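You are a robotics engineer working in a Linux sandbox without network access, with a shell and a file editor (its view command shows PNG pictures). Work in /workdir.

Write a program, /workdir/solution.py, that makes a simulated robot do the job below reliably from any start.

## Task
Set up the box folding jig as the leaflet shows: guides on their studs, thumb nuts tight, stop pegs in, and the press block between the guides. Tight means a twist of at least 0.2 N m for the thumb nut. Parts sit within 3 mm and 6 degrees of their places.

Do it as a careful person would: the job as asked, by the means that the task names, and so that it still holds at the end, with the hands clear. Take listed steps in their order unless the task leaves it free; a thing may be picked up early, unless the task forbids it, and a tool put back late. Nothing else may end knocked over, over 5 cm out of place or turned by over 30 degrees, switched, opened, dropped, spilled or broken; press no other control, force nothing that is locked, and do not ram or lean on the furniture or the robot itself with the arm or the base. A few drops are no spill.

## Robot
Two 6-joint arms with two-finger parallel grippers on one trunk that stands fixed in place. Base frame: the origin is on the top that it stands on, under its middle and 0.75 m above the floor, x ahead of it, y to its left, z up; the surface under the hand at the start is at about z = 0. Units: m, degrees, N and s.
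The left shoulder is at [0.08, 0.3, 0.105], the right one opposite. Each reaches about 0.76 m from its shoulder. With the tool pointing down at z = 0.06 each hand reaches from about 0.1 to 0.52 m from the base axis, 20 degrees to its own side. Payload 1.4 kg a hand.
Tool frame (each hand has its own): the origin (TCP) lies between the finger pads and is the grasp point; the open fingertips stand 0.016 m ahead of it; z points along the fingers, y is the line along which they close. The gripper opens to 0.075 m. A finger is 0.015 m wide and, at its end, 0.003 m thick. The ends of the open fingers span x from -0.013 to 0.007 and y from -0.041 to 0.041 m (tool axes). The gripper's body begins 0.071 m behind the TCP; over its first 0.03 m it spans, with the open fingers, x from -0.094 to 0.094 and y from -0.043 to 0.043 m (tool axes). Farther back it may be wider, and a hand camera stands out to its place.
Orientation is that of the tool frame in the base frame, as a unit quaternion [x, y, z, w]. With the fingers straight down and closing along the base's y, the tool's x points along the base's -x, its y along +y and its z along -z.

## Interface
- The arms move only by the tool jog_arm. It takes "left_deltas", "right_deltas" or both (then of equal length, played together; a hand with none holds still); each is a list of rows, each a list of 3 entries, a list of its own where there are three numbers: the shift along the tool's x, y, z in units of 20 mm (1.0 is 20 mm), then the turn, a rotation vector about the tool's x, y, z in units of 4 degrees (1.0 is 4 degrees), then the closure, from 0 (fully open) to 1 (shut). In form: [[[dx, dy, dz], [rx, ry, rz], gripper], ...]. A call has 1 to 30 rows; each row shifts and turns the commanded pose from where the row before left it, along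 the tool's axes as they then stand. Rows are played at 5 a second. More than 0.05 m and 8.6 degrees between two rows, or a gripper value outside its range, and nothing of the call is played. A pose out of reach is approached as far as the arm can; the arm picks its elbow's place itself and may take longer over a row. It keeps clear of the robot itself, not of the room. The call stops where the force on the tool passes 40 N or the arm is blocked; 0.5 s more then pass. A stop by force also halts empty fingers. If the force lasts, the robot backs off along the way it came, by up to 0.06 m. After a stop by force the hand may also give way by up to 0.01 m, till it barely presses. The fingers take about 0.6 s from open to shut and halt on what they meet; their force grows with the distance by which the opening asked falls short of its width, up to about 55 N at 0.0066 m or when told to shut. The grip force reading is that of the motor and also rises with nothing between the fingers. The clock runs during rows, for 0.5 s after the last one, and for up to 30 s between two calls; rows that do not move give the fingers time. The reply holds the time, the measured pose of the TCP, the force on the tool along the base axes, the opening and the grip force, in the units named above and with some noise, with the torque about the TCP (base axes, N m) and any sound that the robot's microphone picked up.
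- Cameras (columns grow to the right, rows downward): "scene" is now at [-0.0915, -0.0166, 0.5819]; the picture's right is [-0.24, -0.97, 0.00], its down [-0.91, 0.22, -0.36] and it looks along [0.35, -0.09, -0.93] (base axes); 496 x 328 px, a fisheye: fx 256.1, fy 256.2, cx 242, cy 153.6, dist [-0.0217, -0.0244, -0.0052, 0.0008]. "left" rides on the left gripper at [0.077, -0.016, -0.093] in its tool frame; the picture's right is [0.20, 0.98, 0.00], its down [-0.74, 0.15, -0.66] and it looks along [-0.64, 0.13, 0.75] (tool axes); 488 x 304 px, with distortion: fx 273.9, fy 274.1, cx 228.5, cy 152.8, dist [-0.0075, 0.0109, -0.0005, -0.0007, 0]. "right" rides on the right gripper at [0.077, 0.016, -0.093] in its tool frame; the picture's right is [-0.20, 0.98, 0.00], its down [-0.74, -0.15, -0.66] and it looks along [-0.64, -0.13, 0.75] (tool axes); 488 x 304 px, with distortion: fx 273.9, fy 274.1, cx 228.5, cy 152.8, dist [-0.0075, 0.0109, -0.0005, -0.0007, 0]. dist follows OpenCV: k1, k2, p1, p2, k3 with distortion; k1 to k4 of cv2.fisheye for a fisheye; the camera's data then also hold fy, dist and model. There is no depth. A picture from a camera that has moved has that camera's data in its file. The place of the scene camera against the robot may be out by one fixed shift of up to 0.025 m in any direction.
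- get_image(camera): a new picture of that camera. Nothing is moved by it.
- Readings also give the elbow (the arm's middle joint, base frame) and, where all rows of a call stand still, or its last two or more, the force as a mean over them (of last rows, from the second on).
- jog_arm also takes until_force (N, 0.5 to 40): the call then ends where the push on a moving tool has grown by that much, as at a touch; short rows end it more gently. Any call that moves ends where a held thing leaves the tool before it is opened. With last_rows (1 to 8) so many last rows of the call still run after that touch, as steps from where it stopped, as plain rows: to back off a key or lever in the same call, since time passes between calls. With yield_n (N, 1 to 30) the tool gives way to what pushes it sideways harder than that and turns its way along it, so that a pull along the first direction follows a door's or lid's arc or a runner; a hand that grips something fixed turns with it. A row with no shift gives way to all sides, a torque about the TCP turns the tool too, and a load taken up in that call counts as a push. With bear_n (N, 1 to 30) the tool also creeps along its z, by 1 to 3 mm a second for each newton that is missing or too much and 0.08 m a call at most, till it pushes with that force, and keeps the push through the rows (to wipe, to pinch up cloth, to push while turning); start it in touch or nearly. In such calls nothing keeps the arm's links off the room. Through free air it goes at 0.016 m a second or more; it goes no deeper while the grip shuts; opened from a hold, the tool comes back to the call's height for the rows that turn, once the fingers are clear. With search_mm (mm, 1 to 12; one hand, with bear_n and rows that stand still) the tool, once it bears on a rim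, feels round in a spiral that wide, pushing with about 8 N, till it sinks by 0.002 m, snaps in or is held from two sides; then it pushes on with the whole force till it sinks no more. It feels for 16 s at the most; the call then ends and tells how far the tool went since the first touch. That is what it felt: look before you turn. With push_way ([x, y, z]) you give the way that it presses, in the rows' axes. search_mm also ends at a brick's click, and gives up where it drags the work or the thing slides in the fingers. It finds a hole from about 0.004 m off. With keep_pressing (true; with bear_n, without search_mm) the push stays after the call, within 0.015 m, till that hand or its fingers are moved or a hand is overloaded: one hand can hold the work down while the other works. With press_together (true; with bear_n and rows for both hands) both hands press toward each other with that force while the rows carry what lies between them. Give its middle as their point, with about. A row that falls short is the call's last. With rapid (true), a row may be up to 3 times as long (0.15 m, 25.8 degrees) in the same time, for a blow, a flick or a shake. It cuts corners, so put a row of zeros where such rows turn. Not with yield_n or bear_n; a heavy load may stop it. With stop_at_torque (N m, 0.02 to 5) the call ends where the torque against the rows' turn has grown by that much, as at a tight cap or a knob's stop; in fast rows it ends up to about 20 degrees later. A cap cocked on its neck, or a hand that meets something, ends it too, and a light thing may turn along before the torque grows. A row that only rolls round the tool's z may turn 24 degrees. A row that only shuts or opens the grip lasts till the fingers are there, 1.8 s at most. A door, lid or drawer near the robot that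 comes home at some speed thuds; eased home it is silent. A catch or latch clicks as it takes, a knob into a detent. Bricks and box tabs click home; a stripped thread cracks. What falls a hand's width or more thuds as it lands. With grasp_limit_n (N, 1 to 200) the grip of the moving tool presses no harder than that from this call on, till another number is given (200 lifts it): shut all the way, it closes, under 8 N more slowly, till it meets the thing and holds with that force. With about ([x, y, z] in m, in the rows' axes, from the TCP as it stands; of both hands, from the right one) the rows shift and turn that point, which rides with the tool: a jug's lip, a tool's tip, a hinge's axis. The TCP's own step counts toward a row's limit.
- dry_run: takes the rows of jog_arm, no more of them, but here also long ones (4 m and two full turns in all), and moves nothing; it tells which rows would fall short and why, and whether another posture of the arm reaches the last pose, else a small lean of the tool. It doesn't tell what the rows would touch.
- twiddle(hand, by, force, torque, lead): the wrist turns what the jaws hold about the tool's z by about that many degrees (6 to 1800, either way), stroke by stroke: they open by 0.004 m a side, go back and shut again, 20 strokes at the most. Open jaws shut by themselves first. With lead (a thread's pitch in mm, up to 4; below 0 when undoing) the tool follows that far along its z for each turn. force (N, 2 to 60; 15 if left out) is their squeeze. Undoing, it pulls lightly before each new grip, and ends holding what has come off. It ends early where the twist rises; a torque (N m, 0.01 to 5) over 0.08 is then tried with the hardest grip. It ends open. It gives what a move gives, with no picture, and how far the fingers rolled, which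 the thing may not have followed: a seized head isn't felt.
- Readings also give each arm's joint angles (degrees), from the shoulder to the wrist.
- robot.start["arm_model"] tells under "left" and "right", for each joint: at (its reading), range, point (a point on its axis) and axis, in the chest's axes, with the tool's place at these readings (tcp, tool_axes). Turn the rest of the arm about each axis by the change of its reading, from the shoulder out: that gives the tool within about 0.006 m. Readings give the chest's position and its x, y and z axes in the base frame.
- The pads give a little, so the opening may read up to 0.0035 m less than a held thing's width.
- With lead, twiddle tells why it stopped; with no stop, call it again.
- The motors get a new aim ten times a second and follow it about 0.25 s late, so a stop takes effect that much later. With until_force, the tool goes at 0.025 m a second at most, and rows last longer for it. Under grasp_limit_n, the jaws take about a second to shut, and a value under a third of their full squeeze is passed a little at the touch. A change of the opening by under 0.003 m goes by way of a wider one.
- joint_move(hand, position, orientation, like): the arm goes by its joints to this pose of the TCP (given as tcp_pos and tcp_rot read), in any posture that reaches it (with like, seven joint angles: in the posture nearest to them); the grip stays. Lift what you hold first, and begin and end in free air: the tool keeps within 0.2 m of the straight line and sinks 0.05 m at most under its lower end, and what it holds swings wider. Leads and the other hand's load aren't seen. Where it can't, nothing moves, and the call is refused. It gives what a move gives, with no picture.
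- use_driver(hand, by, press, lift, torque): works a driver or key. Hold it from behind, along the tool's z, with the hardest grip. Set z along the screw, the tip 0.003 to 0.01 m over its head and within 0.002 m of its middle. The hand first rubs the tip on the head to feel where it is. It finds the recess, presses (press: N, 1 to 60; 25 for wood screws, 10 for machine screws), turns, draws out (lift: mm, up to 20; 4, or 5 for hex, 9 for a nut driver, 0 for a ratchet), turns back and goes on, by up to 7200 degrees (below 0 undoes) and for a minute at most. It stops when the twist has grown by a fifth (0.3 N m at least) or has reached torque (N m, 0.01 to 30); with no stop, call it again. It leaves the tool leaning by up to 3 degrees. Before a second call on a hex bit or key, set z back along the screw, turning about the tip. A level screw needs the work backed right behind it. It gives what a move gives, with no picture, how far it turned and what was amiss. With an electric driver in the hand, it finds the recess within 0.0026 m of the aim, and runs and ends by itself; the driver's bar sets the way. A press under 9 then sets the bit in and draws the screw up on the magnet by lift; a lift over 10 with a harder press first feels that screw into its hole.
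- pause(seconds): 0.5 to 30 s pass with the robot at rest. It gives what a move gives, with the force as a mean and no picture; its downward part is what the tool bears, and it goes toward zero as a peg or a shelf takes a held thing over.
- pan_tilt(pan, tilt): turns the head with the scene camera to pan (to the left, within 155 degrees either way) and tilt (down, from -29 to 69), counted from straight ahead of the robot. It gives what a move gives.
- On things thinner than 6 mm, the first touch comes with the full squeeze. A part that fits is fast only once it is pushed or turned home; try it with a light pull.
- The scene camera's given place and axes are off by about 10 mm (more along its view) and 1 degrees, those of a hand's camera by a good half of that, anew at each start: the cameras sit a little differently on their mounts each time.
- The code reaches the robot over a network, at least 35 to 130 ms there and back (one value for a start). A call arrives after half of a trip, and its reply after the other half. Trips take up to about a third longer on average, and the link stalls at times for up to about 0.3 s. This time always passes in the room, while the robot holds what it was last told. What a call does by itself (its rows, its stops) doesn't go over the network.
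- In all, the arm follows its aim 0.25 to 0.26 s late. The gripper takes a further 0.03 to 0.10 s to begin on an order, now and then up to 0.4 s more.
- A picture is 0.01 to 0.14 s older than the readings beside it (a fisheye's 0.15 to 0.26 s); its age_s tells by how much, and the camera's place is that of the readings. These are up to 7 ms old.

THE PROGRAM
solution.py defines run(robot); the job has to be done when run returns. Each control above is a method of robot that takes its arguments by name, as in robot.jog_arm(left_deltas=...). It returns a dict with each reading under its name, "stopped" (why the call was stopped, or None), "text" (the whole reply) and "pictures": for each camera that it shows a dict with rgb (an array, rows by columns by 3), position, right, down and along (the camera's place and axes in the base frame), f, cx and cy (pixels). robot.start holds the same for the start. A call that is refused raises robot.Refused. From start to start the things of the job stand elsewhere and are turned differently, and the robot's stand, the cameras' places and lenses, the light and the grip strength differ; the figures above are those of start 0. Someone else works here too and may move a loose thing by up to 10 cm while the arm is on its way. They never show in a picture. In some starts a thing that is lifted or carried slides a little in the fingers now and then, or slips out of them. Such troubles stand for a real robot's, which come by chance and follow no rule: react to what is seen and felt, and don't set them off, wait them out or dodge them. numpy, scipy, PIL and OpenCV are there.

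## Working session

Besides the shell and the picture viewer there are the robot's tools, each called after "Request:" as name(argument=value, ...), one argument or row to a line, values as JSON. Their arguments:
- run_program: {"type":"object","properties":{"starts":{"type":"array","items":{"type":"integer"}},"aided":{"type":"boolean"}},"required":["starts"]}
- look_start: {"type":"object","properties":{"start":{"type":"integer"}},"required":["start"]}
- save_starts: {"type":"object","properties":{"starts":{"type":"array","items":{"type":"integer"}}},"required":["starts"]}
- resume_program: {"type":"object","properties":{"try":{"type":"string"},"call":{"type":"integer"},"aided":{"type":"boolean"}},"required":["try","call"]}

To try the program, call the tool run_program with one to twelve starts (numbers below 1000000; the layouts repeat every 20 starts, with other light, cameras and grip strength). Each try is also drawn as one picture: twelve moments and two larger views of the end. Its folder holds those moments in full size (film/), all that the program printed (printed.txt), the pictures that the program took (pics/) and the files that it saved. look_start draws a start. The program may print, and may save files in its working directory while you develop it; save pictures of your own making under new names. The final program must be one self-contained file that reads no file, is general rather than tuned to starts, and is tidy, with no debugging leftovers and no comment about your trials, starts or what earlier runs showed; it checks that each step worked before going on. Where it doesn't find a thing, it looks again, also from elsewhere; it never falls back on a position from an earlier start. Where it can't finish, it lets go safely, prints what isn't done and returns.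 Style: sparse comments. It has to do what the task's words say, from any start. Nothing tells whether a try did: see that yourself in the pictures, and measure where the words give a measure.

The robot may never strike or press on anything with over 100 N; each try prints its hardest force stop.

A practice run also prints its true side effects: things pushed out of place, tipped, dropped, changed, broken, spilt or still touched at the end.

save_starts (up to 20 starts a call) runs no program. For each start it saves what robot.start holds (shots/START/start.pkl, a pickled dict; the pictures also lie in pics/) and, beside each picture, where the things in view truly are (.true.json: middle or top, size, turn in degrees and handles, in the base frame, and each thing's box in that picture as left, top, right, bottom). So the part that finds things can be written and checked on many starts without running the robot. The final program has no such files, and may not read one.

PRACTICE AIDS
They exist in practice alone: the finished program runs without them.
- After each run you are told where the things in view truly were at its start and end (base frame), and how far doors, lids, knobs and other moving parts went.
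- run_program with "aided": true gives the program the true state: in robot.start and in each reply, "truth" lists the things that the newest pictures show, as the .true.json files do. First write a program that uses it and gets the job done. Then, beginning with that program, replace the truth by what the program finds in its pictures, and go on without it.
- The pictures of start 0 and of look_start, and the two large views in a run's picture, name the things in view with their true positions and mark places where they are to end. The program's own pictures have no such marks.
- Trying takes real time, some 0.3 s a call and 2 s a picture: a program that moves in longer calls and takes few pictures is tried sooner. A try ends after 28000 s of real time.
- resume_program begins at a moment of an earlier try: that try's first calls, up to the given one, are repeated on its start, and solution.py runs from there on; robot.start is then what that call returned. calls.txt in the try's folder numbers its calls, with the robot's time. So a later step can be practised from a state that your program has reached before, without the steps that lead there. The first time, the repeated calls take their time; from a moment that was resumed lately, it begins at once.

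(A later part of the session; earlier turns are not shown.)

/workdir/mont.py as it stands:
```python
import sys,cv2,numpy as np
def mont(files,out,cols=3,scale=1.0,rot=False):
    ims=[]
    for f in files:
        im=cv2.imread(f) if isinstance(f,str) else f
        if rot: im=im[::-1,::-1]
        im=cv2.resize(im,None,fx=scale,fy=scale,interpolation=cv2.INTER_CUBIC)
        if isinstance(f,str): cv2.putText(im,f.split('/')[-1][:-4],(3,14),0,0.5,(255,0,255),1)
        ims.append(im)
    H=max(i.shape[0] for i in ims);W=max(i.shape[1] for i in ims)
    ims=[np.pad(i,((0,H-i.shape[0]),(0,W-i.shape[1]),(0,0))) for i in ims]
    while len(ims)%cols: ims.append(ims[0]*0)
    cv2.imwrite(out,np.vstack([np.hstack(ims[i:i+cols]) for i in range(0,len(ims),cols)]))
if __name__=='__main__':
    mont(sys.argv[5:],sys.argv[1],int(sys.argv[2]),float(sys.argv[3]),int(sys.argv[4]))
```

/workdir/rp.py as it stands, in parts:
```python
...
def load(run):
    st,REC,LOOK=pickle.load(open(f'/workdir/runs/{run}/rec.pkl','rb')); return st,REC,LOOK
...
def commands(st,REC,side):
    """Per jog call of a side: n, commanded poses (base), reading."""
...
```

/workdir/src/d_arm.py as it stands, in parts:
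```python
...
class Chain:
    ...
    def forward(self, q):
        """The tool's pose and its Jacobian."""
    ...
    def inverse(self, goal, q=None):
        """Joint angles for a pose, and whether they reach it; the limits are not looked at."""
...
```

```bash
cd /workdir; cat plot.py; cat > a_.py <<'E'
from rp import *
np.set_printoptions(precision=1,threshold=100000)
for s,side in ((3,'left'),):
    st,REC,LOOK=load('011_start%d'%s)
    chain,C=commands(st,REC,side)
    for n,Ts,q,o,k in C:
        aim=chain.inverse(Ts[-2],q)[0]; last=chain.inverse(Ts[-1],q)[0]
        if 100<n<120 or 160<n<178 or 240<n<260: continue
        print(n,'R' if k.get('rapid') else ' ',len(Ts),np.degrees(q),np.degrees(aim-q),np.degrees(last-aim).round(1)[1:4],(np.degrees(q)-np.array(o[side+'_joint angles'])[chain.real])[1:4])
E
python a_.py | cut -c1-150 | awk 'NR%2==0'
```

```text
import cv2,numpy as np
COL=[(255,0,0),(0,0,255),(0,150,0),(200,0,200),(0,160,200),(90,90,90)]
def panel(series,title='',W=700,H=200,x=None):
    im=np.full((H,W,3),255,np.uint8)
    a=np.concatenate([np.asarray(s,float) for s in series]); lo,hi=np.nanmin(a),np.nanmax(a); hi=max(hi,lo+1e-9)
    f=lambda v:(H-10-(v-lo)/(hi-lo)*(H-25))
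    st=10**np.floor(np.log10((hi-lo)/1.5)); st=st*(2 if (hi-lo)/st>9 else 1)
    for g in np.arange(np.ceil(lo/st),np.floor(hi/st)+1)*st:
        cv2.line(im,(35,int(f(g))),(W,int(f(g))),(220,220,220)); cv2.putText(im,'%g'%round(g,6),(0,int(f(g))+4),0,0.35,(0,0,0))
    for k,s in enumerate(series):
        xs=np.arange(len(s)) if x is None else np.asarray(x,float); xs=40+(xs-xs.min())/max(1e-9,np.ptp(xs))*(W-50)
        P=np.c_[xs,f(np.asarray(s,float))].astype(np.int32); cv2.polylines(im,[P],False,COL[k%6],1,cv2.LINE_AA)
        if len(s)<150:
            for p in P: cv2.circle(im,tuple(map(int,p)),2,COL[k%6],-1)
    cv2.putText(im,title,(45,12),0,0.45,(0,0,0)); return im
9 R 16 [ 39.1  15.2  86.5  78.9  89.2 -65.2] [ 0.3  1.3 -1.4  1.  -0.4 -1.3] [-1.6  1.1 -1.4] [ 0.  -0.1  0. ]
13 R 11 [30.6 12.9 93.  75.3 88.9 75.3] [-0.2 -1.8  1.2 -1.4 -0.8  1.7] [ 1.6 -1.2  1.3] [0.1 0.  0. ]
17   8 [ -6.2  21.8  98.9  55.5  88.2 -13.1] [ 0.5  1.3  1.  -1.2  1.2 -0.8] [-1.6 -1.2  1.3] [-0.  -0.1  0. ]
20 R 13 [ 48.1   3.7 110.6  63.5  84.8 -41.5] [ 0.7  1.3  0.4  1.1 -0.6 -0.9] [-1.7 -1.2 -1.3] [-0.  -0.  -0.1]
24   6 [ 48.4   7.7 111.8  60.2  85.1 -40.7] [-0.   0.9 -0.1  0.4  0.2  0. ] [0. 0. 0.] [ 0.1 -0.1 -0. ]
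26   9 [ 48.4   2.6 109.7  63.5  85.2 -41.8] [-0.2 -1.6 -1.5  1.5  0.1 -0.7] [ 1.7  1.1 -1.3] [ 0.1 -0.1  0.1]
30   7 [-20.6  26.6  91.   61.3  95.5  63.5] [ 0.6  1.1  1.5 -1.4  1.2  1. ] [-1.5 -1.1  1.3] [ 0.  0. -0.]
33   8 [-20.5  26.   88.   65.6  95.6  63.5] [ 0.2 -2.3 -1.3  1.2  0.   0.1] [ 1.5  1.2 -1.3] [ 0.1 -0.1  0.1]
36   6 [ 33.2  27.2  82.   68.7  83.7 -57. ] [-0.4  1.2  0.9 -1.  -0.9 -1.1] [-1.6 -1.2  1.2] [-0.1  0.1 -0.1]
39   5 [ 33.3  27.3  81.9  68.9  83.9 -56.9] [ 0.2 -0.4 -0.1 -1.3  1.3  0.1] [ 0.  -0.   1.2] [ 0.1  0.  -0.1]
41   6 [ 33.3  29.1  81.7  68.8  84.1 -56.9] [ 0.2  1.2 -0.   0.1  0.  -0. ] [0. 0. 0.] [ 0.1 -0.1 -0. ]
43   9 [ 33.2  26.5  79.8  71.4  84.  -57. ] [ 0.  -1.6 -1.9  1.6 -0.   0.1] [ 1.6  1.2 -1.2] [-0.1  0.  -0.1]
47   7 [-20.1  10.5 103.4  65.9  96.1  73.7] [ 0.6  1.1 -1.8  1.7  1.2  1. ] [-1.4  1.3 -1.2] [-0.   0.1 -0. ]
51   8 [-20.4  11.9 106.2  62.   96.2  74.2] [ 0.1 -1.9 -1.4  1.4  0.  -0. ] [ 1.5  1.3 -1.3] [ 0.1 -0.   0. ]
54   6 [ 22.    7.3 108.3  60.1  91.9  22. ] [-0.3  1.1  0.8 -1.1  0.2  0. ] [-1.5 -1.3  1.2] [ 0.1  0.  -0.1]
58   6 [ 22.1  10.1 108.2  59.5  91.9  22. ] [ 0.   1.3 -0.3  0.3  0.1  0. ] [0. 0. 0.] [ 0.1 -0.   0.1]
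60   9 [ 22.    6.6 105.4  63.   91.9  22. ] [ 0.3 -1.6 -1.2  1.2  0.4  0.1] [ 1.5  1.2 -1.2] [ 0. -0. -0.]
64   7 [  2.9  -5.1 129.6  57.4  83.9 -90.2] [ 0.6  0.7  1.2 -1.3  1.1 -0.8] [-1.4 -1.2  1.1] [ 0.  -0.  -0.1]
67 R 15 [43.7 25.8 80.9 69.8 93.6 43.2] [ 0.3  1.4 -1.7  1.3  1.1  1.3] [-1.3  1.2 -1.2] [ 0.1 -0.2  0.1]
71   5 [43.7 26.2 83.  67.6 94.2 44.2] [ 0.1 -0.3 -0.3 -1.3 -1.  -0. ] [ 0.  -0.   1.2] [ 0.  -0.1  0.1]
73   5 [43.7 26.2 83.  67.3 94.2 44.1] [ 0.1 -0.4 -0.2  1.2 -1.1  0. ] [-0.   0.  -1.2] [ 0.1 -0.1 -0. ]
75   6 [44.1 27.3 87.  62.6 94.4 44.2] [ 0.5 -1.4  1.1 -1.6  1.3 -0.1] [0. 0. 0.] [ 0.1 -0.1  0. ]
78 R 11 [62.4 37.4 70.1 67.1 89.4  2.3] [ 0.4  1.6 -1.8 -0.6 -1.  -0.9] [-1.4  1.2  1.2] [ 0.  -0.1  0.1]
81   5 [62.  37.9 74.3 62.7 89.2  0.7] [ 0.5  1.9 -1.8  1.3  1.2  1.1] [-1.6  1.2 -1.1] [ 0.1 -0.  -0. ]
84 R 12 [27.  40.3 60.2 74.8 89.  -2.9] [ 0.1  1.  -0.5  0.9 -0.9 -0.6] [-1.7  1.2 -1.1] [ 0.1 -0.1  0. ]
87   5 [27.2 39.9 63.2 72.6 88.8 -2.7] [ 0.2 -2.1 -1.2  1.   0.1 -0.8] [ 1.7  1.  -1.1] [ 0.   0.  -0.1]
90   5 [27.2 40.1 62.9 72.6 88.6 -2.7] [ 0.2 -0.4 -0.1  1.1  0.2  0.1] [-0.  0. -1.] [ 0.2 -0.3  0.1]
92   8 [27.1 41.6 59.9 75.6 88.6 -2.6] [ 0.1 -0.3 -1.8  1.5  0.1  0.1] [ 0.  1. -1.] [ 0.1 -0.1 -0. ]
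96   6 [ 27.1  36.8  69.8  79.4 102.6 108.5] [ 0.5  1.4  1.2 -1.3  1.2  1. ] [-1.8 -1.1  1.1] [ 0.1 -0.2  0.1]
99 R 17 [ 27.2  36.7  70.4  78.5 102.8 107.6] [-0.3  1.4 -1.3  1.5 -1.   1.8] [-1.8  1.2 -1.1] [ 0.  -0.  -0.1]
120 R 17 [ 27.3  37.   71.1  77.9 102.7 108. ] [-0.3  1.1 -0.8  1.1 -1.   1.6] [-1.7  1.  -1.1] [ 0.  -0.1  0. ]
122 R 17 [ 27.2  36.5  71.8  77.7 102.7 107.9] [-0.3  1.6 -1.3  1.2 -1.   1.7] [-1.7  0.9 -1.1] [ 0.  0. -0.]
124 R 17 [ 27.4  37.   71.3  77.8 102.7 108.1] [-0.4  1.2 -0.8  1.1 -1.   1.4] [-1.7  1.  -1.1] [ 0.1 -0.   0.1]
127   2 [ 27.4  36.9  71.3  77.7 102.8 107.7] [ 0.  -0.8  0.7 -1.   0.3 -3.4] [0. 0. 0.] [ 0.  -0.1  0. ]
129   2 [ 27.3  36.7  71.7  76.1 103.1 100.3] [ 0.1 -1.2  1.3 -1.8  0.3 -4.2] [0. 0. 0.] [ 0.1 -0.1  0. ]
131   2 [ 27.4  36.7  71.7  75.6 103.2  96.4] [ 0.  -0.4  0.  -0.1  0.1  0.6] [0. 0. 0.] [ 0.1  0.  -0. ]
134 R 13 [ 56.5  47.   56.3  76.3  83.2 102.9] [ 0.5  1.  -0.4 -0.8 -0.9  0.8] [-1.7  0.9  1. ] [-0.2  0.2 -0.2]
137   5 [ 56.6  47.2  60.4  72.2  83.3 102. ] [-0.  -2.3  1.8 -1.5  1.1 -0.8] [ 1.7 -0.9  1.1] [ 0.1 -0.2  0.2]
140 R 16 [12.8 15.7 99.8 72.6 88.5 13.2] [-0.8  1.2  0.9 -1.4  1.  -1.8] [-1.7 -1.   1.1] [ 0.  -0.1  0.1]
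144   5 [12.6 17.7 99.7 71.7 88.6 12.4] [-0.3 -0.3  0.  -1.1  1.  -0.2] [ 0.  -0.   1.1] [-0. -0.  0.]
146   5 [12.6 17.6 99.7 71.6 88.6 12.2] [ 0.  -0.5  0.2 -0.1  1.4  0.1] [ 0. -0. -0.] [-0.1  0.  -0.1]
148   8 [12.6 18.2 97.8 74.4 88.5 12.1] [-0.  -1.7 -1.3  1.2  0.1 -0. ] [ 1.6  1.  -1.1] [ 0.1 -0.1  0. ]
152   6 [ 15.3   3.1 116.   67.4 102.9 108.3] [-0.1  1.1  1.  -1.5  1.2 -1.2] [-1.5 -1.   1.1] [ 0.  -0.1  0.1]
155 R 17 [ 15.2   3.5 116.2  66.6 102.8 107.9] [-0.7  0.7 -1.   1.3 -0.9  1.3] [-1.5  1.  -1.2] [ 0.   0.1 -0. ]
157 R 17 [ 15.4   3.3 116.7  66.5 102.8 108.2] [-0.9  0.9 -1.4  1.3 -0.9  1.2] [-1.5  1.  -1.2] [-0. -0. -0.]
159 R 17 [ 15.4   3.3 116.5  66.3 102.9 108.1] [-0.9  0.9 -1.3  1.5 -1.   1.2] [-1.5  1.1 -1.3] [-0.  0. -0.]
179 R 16 [  15.9    3.7  116.9   65.7   76.4 -106.4] [-0.2  0.7 -1.1  1.4  1.1 -3.4] [0. 0. 0.] [ 0.1 -0.1  0.1]
182 R 16 [  16.1    4.   116.6   66.1   76.5 -106.7] [-0.3  0.4 -0.8  1.1  1.  -3.1] [0. 0. 0.] [ 0.1 -0.1  0.1]
185   2 [ 15.6   3.7 117.   65.5 102.8 108.2] [-0.2 -0.5  0.  -0.   0.1 -0.1] [0. 0. 0.] [-0.   0.  -0.1]
187   2 [ 15.6   3.7 117.   64.8 103.1 104.1] [-0.4 -1.3  0.6 -1.1  0.4 -4.5] [0. 0. 0.] [-0.  -0.   0.1]
189   2 [ 15.6   3.6 117.   63.5 103.4  96.4] [-0.5 -1.8  1.2 -1.8  0.3 -5.1] [0. 0. 0.] [ 0.  0. -0.]
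192   6 [ 16.    2.6 112.8  68.7 103.4  97.1] [-0.4 -2.1 -0.7  1.2  0.1 -0.5] [ 1.4  1.1 -1.4] [ 0.1 -0.1  0. ]
218 R 14 [ 44.1   6.1 114.3  66.6  92.6 -31.3] [ 0.1  0.4  1.4 -1.   1.1 -1.2] [-1.5 -1.2  1.4] [-0.   0.  -0.1]
221   5 [ 43.8   7.  118.2  61.6  92.2 -30.3] [-0.9 -2.3  1.5  1.3  1.3 -1.1] [ 1.4 -1.3 -1.3] [ 0.  -0.1  0.1]
224 R 8 [ 60.    8.8 108.   70.   91.8 -29.5] [ 0.4  0.1 -0.7  1.5 -0.7  0.4] [-1.5  1.2 -1.3] [ 0.  0. -0.]
228   5 [ 58.6   7.8 108.9  68.9  90.  -30.7] [-0.  -2.4  1.6  1.5 -0.8  0.6] [ 1.5 -1.2 -1.3] [0. 0. 0.]
231   8 [ 58.6  10.  106.8  71.4  90.  -30.7] [-0.1 -2.2 -0.9  1.4  0.2 -0.2] [ 1.5  1.2 -1.3] [-0.   0.  -0.1]
235   6 [ 52.6  -2.2 121.4  67.1 102.4 108.2] [ 0.4  0.1  1.8 -1.1  1.3  0.6] [-1.5 -1.2  1.2] [-0.1  0.1 -0. ]
238 R 16 [  53.2   -2.1  121.1   67.9   76.1 -108.3] [ 0.1  0.1 -0.5  0.9  1.  -1.8] [0. 0. 0.] [ 0.1 -0.1  0.1]
240 R 16 [  53.    -2.2  121.8   67.    76.2 -108.3] [-0.1  0.  -0.7  1.5  0.8 -2. ] [0. 0. 0.] [-0.   0.  -0.1]
261 R 16 [  52.8   -2.1  122.5   66.1   75.6 -107.4] [ 0.2  0.3 -0.3  1.1  1.4 -2.8] [0. 0. 0.] [-0.   0.1 -0.1]
264   2 [ 52.5  -2.1 122.9  65.5 102.4 107.7] [-0.  -0.8  0.5  0.1  0.1 -0. ] [0. 0. 0.] [ 0.1 -0.   0. ]
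266   2 [ 52.6  -2.2 122.9  64.7 102.6 103.6] [ 0.  -1.6  0.8 -0.6  0.5 -3.7] [0. 0. 0.] [-0.  0. -0.]
268   2 [ 52.5  -2.4 123.   63.3 102.9  96.2] [ 0.  -2.   1.3 -1.2  0.3 -4.6] [0. 0. 0.] [-0.1  0.1 -0.1]
271   6 [ 52.3  -3.9 118.9  68.9 103.   96.1] [-0.6 -1.9 -0.6  1.3 -0.  -1.1] [ 1.5  1.1 -1.3] [-0.1  0.1 -0.1]
326 R 23 [  80.1   37.7   65.4   76.8   88.3 -101.4] [ 0.3  0.7  1.  -1.5 -0.5 -1.1] [-1.6  1.2  1.2] [-0.  -0.1  0.1]
330   7 [ 64.6  48.   57.8  71.4  78.4 115.6] [ 0.8 -3.8  3.7 -2.8  0.9  1.5] [ 1.5 -1.1  1.3] [ 0.2 -0.3  0.2]
333   5 [ 64.5  47.5  57.3  70.9  78.3 115.5] [ 0.1 -1.   1.3 -0.5  0.1  0.1] [0. 0. 0.] [ 0.  -0.1  0.1]
336   5 [ 64.7  47.3  57.3  70.4  78.4 117. ] [-0.  -1.1  1.5 -0.7 -0.   0.1] [0. 0. 0.] [-0. -0.  0.]
339   6 [ 64.6  47.9  48.9  77.1  78.2 117. ] [0.  0.5 1.4 0.  0.1 0.1] [-1.8  1.1 -1.6] [-0.   0.2 -0.1]
342 R 20 [71.3 48.  44.5 82.1 88.3 -4.7] [ 0.4  0.1  2.1 -0.6 -0.7 -0.7] [-1.7  1.1 -1.4] [-0.  -0.1  0. ]
345   5 [70.6 47.  54.9 72.6 88.3 -6.2] [ 0.8 -3.6  3.3 -2.2  0.   0.9] [ 1.8 -1.1  1.4] [ 0.2 -0.1  0.1]
348   5 [70.9 46.8 55.1 73.2 88.4 -6.5] [ 0.8 -3.5  3.   0.   1.1  1. ] [ 1.8 -1.1 -1.4] [-0. -0. -0.]
351   5 [70.7 46.5 55.4 72.  88.3 -6.6] [ 0.9 -3.3  2.9 -1.7  0.2  0.2] [ 1.8 -1.1  1.4] [-0.1  0.3 -0.2]
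354 R 15 [ 28.6 -12.8 128.5  58.8  89.6  -0.6] [-0.8  0.7  1.1 -1.2  0.6  0.3] [-1.8 -1.1  1.4] [ 0.   0.1 -0.1]
357   5 [ 29.2 -12.6 129.   57.3  89.7  -0.9] [-0.9 -1.7  1.8  1.2  0.  -1.3] [ 1.8 -1.1 -1.2] [-0.   0.1 -0.1]
360   5 [ 29.3 -12.5 128.8  57.5  90.   -0.9] [-0.  -1.   0.6  0.9  1.1 -0. ] [-0.   0.  -1.3] [ 0.1 -0.1  0. ]
362   7 [ 29.4  -6.9 128.8  56.9  90.3  -0.7] [-0.1  0.8  0.5  0.4 -0.1 -0.2] [0. 0. 0.] [ 0.  -0.  -0.1]
365 R 11 [-30.1   5.4  96.9  77.8  90.   -1.2] [-0.8  1.4 -1.6  1.2 -0.9 -1.5] [-1.6  1.1 -1.3] [ 0.  0. -0.]
```

```bash
cd /workdir; cat > a_.py <<'E'
from rp import *
np.set_printoptions(precision=1,threshold=100000)
for s,side,a,b in ((16,'left',194,246),(12,'left',144,170)):
    st,REC,LOOK=load('011_start%d'%s)
    chain,C=commands(st,REC,side)
    for n,Ts,q,o,k in C:
        aim=chain.inverse(Ts[-2],q)[0]; last=chain.inverse(Ts[-1],q)[0]
        if a<n<b and not 205<n<222: print(n,'R' if k.get('rapid') else ' ',len(Ts),np.degrees(q),np.degrees(aim-q),np.degrees(last-aim).round(1)[1:4],o['stopped'] and 'STOP', [l[41:] for l in o['text'].split('\n') if 'allow' in l and 'left' in l])
E
python a_.py | cut -c1-170
```

```text
196   6 [ 21.7  13.7 101.3  70.1 103.9 110.7] [ 0.9  2.3  2.  -4.3  1.4  1.6] [-1.7 -1.1  1.5] None [' z of: [240.0, 0.0]']
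197   6 [ 21.7  13.6 101.5  69.8 103.8 110.7] [ 0.9  2.7  1.9 -4.  -1.4  1.6] [-1.8 -1.2  1.5] None [' z of: [240.0, 0.0]']
199 R 16 [  22.4   13.9  101.1   68.    75.  -112.8] [ 0.2  3.  -0.5  2.1  4.1 -0.6] [0. 0. 0.] None [' z of: [0.0, -240.0]']
200 R 17 [ 21.3  14.8 103.1  66.6 103.6 109.9] [ 0.1  1.7 -2.1  2.  -1.2  2.4] [-1.9  1.4 -1.5] None [' z of: [240.0, 0.0]']
201 R 16 [  22.1   15.4  102.5   68.4   77.4 -112.1] [ 0.4  1.4 -2.   1.8  1.8 -1.1] [0. 0. 0.] None [' z of: [0.0, -240.0]']
202 R 17 [ 21.9  14.6 103.3  66.4 103.7 110.1] [-0.4  1.8 -2.2  2.1 -1.3  2.2] [-1.9  1.4 -1.5] None [' z of: [240.0, 0.0]']
203 R 16 [  21.7   15.4  102.4   68.3   77.8 -112.1] [ 0.3  1.4 -1.7  1.9  1.4 -1.1] [0. 0. 0.] None [' z of: [0.0, -240.0]']
204 R 17 [ 21.8  14.9 103.2  66.3 103.7 109.8] [-0.3  1.5 -2.   2.2 -1.2  2.6] [-1.8  1.4 -1.5] None [' z of: [240.0, 0.0]']
222 R 16 [  22.1   15.3  103.4   67.1   78.  -112.1] [ 0.5  1.7 -2.1  2.3  1.1 -1.1] [0. 0. 0.] None [' z of: [0.0, -240.0]']
223 R 17 [ 21.9  14.7 104.4  65.4 103.7 110. ] [-0.4  2.  -2.6  2.3 -1.2  2.4] [-1.9  1.4 -1.5] None [' z of: [240.0, 0.0]']
224 R 16 [  22.1   15.   104.    66.2   77.9 -111.5] [ 0.5  2.  -2.7  3.   1.2 -1.8] [0. 0. 0.] None [' z of: [0.0, -240.0]']
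225 R 17 [ 22.   14.9 104.3  65.5 103.7 110.3] [-0.5  1.8 -2.4  2.1 -1.3  2. ] [-1.9  1.4 -1.5] None [' z of: [240.0, 0.0]']
227 R 16 [  21.9   15.4  103.4   67.    77.7 -111.3] [ 0.3  1.6 -1.9  2.5  1.5 -2. ] [0. 0. 0.] None [' z of: [0.0, -240.0]']
228 R 17 [ 21.8  14.8 104.4  65.1 103.9 110. ] [ 0.2  1.8 -2.5  2.5 -1.4  2.4] [-1.9  1.4 -1.5] None [' z of: [240.0, 0.0]']
229 R 16 [  22.    15.1  103.8   66.    79.5 -111.1] [ 0.6  1.9 -2.3  3.2 -0.3 -2.2] [0. 0. 0.] None [' z of: [0.0, -240.0]']
230 R 17 [ 21.6  14.6 104.7  65.  103.8 109.6] [-0.2  2.  -2.7  2.6 -1.3  2.7] [-1.8  1.4 -1.5] None [' z of: [240.0, 0.0]']
231 R 16 [ 21.8  13.3 105.6  58.5  81.5 -70.2] [  0.8   3.7  -4.2  10.7  -2.4 -43.1] [0. 0. 0.] STOP [' z of: [50.0, -190.0]']
232   10 [ 21.8  10.8  97.8  68.1  81.7 -67.2] [-0.4 -1.1 -2.1  2.6 -0.1 -4.3] [ 1.8  1.4 -1.5] None [' z of: [50.0, -190.0]']
234 R 20 [ 21.8  14.9 100.3  70.9 103.9 110.7] [0.2 0.7 0.9 1.1 1.4 1.6] [-1.7 -1.4 -1.5] None [' z of: [240.0, 0.0]']
236   6 [ 22.1  14.6 104.1  66.1 103.7 111.5] [ 0.6 -1.6  0.6 -1.5 -1.2  0.9] [ 1.6 -1.3  1.4] None [' z of: [240.0, 0.0]']
237   5 [ 22.1  14.7 103.1  65.9 103.8 110.8] [-0.4 -0.  -1.1 -1.5  1.5 -1. ] [0.  1.3 1.5] None [' z of: [240.0, 0.0]']
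239 R 16 [  22.4   15.5  102.9   67.7   77.7 -110.9] [ 0.3  1.2 -1.1  1.2  1.5 -2.5] [0. 0. 0.] None [' z of: [0.0, -240.0]']
240 R 17 [ 22.1  15.3 103.3  65.6 103.8 110.4] [-0.6  1.1 -1.2  1.8 -1.4  1.8] [-1.6  1.2 -1.5] None [' z of: [240.0, 0.0]']
241 R 16 [  22.3   15.3  103.1   67.5   77.7 -111.4] [ 0.3  1.4 -1.5  1.5  1.5 -1.9] [0. 0. 0.] None [' z of: [0.0, -240.0]']
242 R 17 [ 22.2  14.9 103.7  65.7 103.7 110.6] [-0.7  1.4 -1.5  1.7 -1.3  1.7] [-1.5  1.2 -1.5] None [' z of: [240.0, 0.0]']
244   2 [ 22.2  14.9 103.6  65.5 103.8 110.5] [ 0.1 -0.1 -0.1  0.4  0.   0.2] [0. 0. 0.] None [' z of: [240.0, 0.0]']
245   2 [ 22.2  14.9 103.6  65.1 103.9 108.7] [-0.  -0.6  0.1 -0.3  0.3 -2.5] [0. 0. 0.] None [' z of: [230.0, -10.0]']
145 R 13 [ 33.4  55.9  36.8  72.5  66.8 -75.9] [-0.5  2.2 -2.1  6.8 -0.2 -1.2] [0. 0. 0.] None [' z of: [40.0, -10.0]']
146 R 14 [ 39.5  59.2  31.   78.4 112.7  77.4] [ 0.6  2.6 -3.5  6.5  0.7  2.2] [-1.8  1.1 -1.8] None [' z of: [10.0, -30.0]']
148 R 13 [ 33.3  56.2  37.   72.2  66.4 -76.2] [-0.4  2.  -2.4  7.1  0.1 -0.9] [0. 0. 0.] None [' z of: [40.0, -10.0]']
149 R 14 [ 39.5  59.   29.6  78.6 112.6  77.7] [ 0.7  2.8 -1.9  6.2  0.8  1.9] [-1.8  1.1 -1.8] None [' z of: [10.0, -30.0]']
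150 R 13 [ 33.   55.2  37.6  72.8  67.8 -76. ] [-0.1  2.8 -2.6  6.2 -1.2 -1.1] [0. 0. 0.] None [' z of: [40.0, -10.0]']
151 R 14 [ 39.6  59.8  30.2  79.3 112.9  77.9] [ 0.6  2.  -2.5  5.5  0.5  1.7] [-1.8  1.1 -1.8] None [' z of: [0.0, -30.0]']
152 R 13 [37.  40.6 64.  48.  96.  16.7] [ -4.1  17.4 -28.9  31.  -29.5 -93.8] [0. 0. 0.] STOP [' z of: [140.0, -90.0]']
153   9 [37.1 42.4 53.5 58.5 97.7 20.6] [-0.   1.2 -1.4  0.8 -1.9 -3.9] [-1.8  1.1 -1.8] None [' z of: [140.0, -90.0]']
155 R 9 [ 38.4  61.3  21.3  77.8 108.6  70.9] [ 0.7  2.1 -1.9 10.   1.2  1.6] [-1.7  1.1 -1. ] None [' z of: [0.0, -40.0]']
157   9 [ 38.5  57.9  30.5  80.3 109.5  72.1] [ 0.6 -1.4  2.3  1.3  0.6  0.5] [ 1.8 -1.1 -1.6] None [' z of: [10.0, -40.0]']
158   6 [ 38.3  57.5  31.4  79.4 109.4  71.2] [-0.3  2.4  1.9 -1.3 -1.4 -1.1] [-1.7 -1.2  1.6] None [' z of: [10.0, -40.0]']
160 R 13 [ 33.5  56.3  35.9  76.5  72.  -74.9] [ 0.3  3.2 -4.2  4.1 -2.7 -1.2] [0. 0. 0.] None [' z of: [40.0, -10.0]']
161 R 14 [ 38.6  57.9  32.6  76.7 108.2  70.8] [ 0.5  1.8 -1.4  4.3  1.6  1.7] [-1.7  1.4 -1.5] None [' z of: [10.0, -40.0]']
162 R 13 [37.  45.5 56.6 55.3 94.7 17.7] [ -3.1  14.5 -25.7  25.9 -25.2 -93.8] [0. 0. 0.] STOP [' z of: [140.0, -90.0]']
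163   10 [37.  48.2 41.1 68.2 96.  21.1] [-0.5  2.  -1.7  1.6 -1.3 -4.7] [-1.7  1.3 -1.5] None [' z of: [140.0, -90.0]']
165 R 9 [ 38.4  60.   26.   78.8 109.   70.9] [ 0.6  3.4 -6.6  9.1  1.1  1.7] [-1.7  1.4 -1. ] None [' z of: [0.0, -40.0]']
167   7 [ 38.5  57.7  32.2  77.  108.9  72.5] [ 0.1 -0.7  0.3  4.7  1.2 -0. ] [ 1.8 -1.4 -1.5] None [' z of: [10.0, -40.0]']
168   6 [ 38.5  58.7  30.5  77.8 108.9  71.8] [ 0.   1.6 -0.2  3.7  1.2 -1.8] [-1.7  1.2 -1.5] None [' z of: [10.0, -40.0]']
```

```bash
cd /workdir; cat > a_.py <<'E'
from rp import *
np.set_printoptions(precision=1,threshold=100000)
D={}
for s in (12,7,5,16,3,14):
  for side in('left','right'):
    st,REC,LOOK=load('011_start%d'%s)
    chain,C=commands(st,REC,side); rows=[]
    for n,Ts,q,o,k in C:
        last=chain.inverse(Ts[-1],q)[0]; T,J=chain.forward(q)
        tau=-J.T@np.r_[o[side+'_wrist_force'],o[side+'_torque']]
        rows.append([n,*np.degrees(q),*np.degrees(last-q),*tau])
    D[s,side]=R=np.array(rows)
    if len(R)>30:
        r=R[2:45]
        print(s,side,np.round([np.polyfit(r[:,7+j],r[:,13+j],1) for j in range(6)],2).T.tolist())
pickle.dump(D,open('/tmp/D.pkl','wb'))
E
python a_.py | cut -c1-170
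```

```text
12 left [[0.52, -0.38, 0.85, -0.48, -0.06, 0.03], [0.01, -0.2, 0.24, 0.13, 0.01, -0.01]]
7 left [[0.03, -0.32, 1.05, -0.49, 0.06, -0.0], [0.01, -0.31, -0.02, -0.02, 0.0, 0.0]]
7 right [[0.17, -0.15, 1.05, -0.74, 0.12, 0.15], [-0.04, -0.09, -0.24, -0.14, 0.02, 0.03]]
5 left [[0.53, -0.23, 0.96, -0.3, 0.02, 0.08], [-0.04, -0.16, 0.21, 0.12, -0.0, -0.01]]
5 right [[-0.16, 0.06, 0.8, -0.65, 0.14, 0.16], [-0.02, -0.2, -0.27, -0.25, 0.03, 0.02]]
16 left [[0.31, -0.34, 1.04, -0.55, 0.04, 0.09], [-0.03, -0.31, 0.2, 0.09, 0.01, 0.01]]
16 right [[0.15, -0.05, 0.8, -0.51, 0.13, 0.15], [-0.06, -0.06, 0.27, -0.07, 0.05, -0.0]]
3 left [[0.51, -0.25, 1.11, -0.47, 0.01, 0.02], [-0.04, -0.19, -0.01, -0.07, -0.01, -0.01]]
3 right [[0.12, 0.15, 0.62, -0.51, 0.01, 0.13], [-0.02, -0.17, -0.24, -0.2, 0.02, 0.0]]
14 left [[0.42, -0.36, 1.1, -0.61, 0.09, 0.13], [0.07, -0.21, 0.16, 0.04, 0.01, 0.01]]
```

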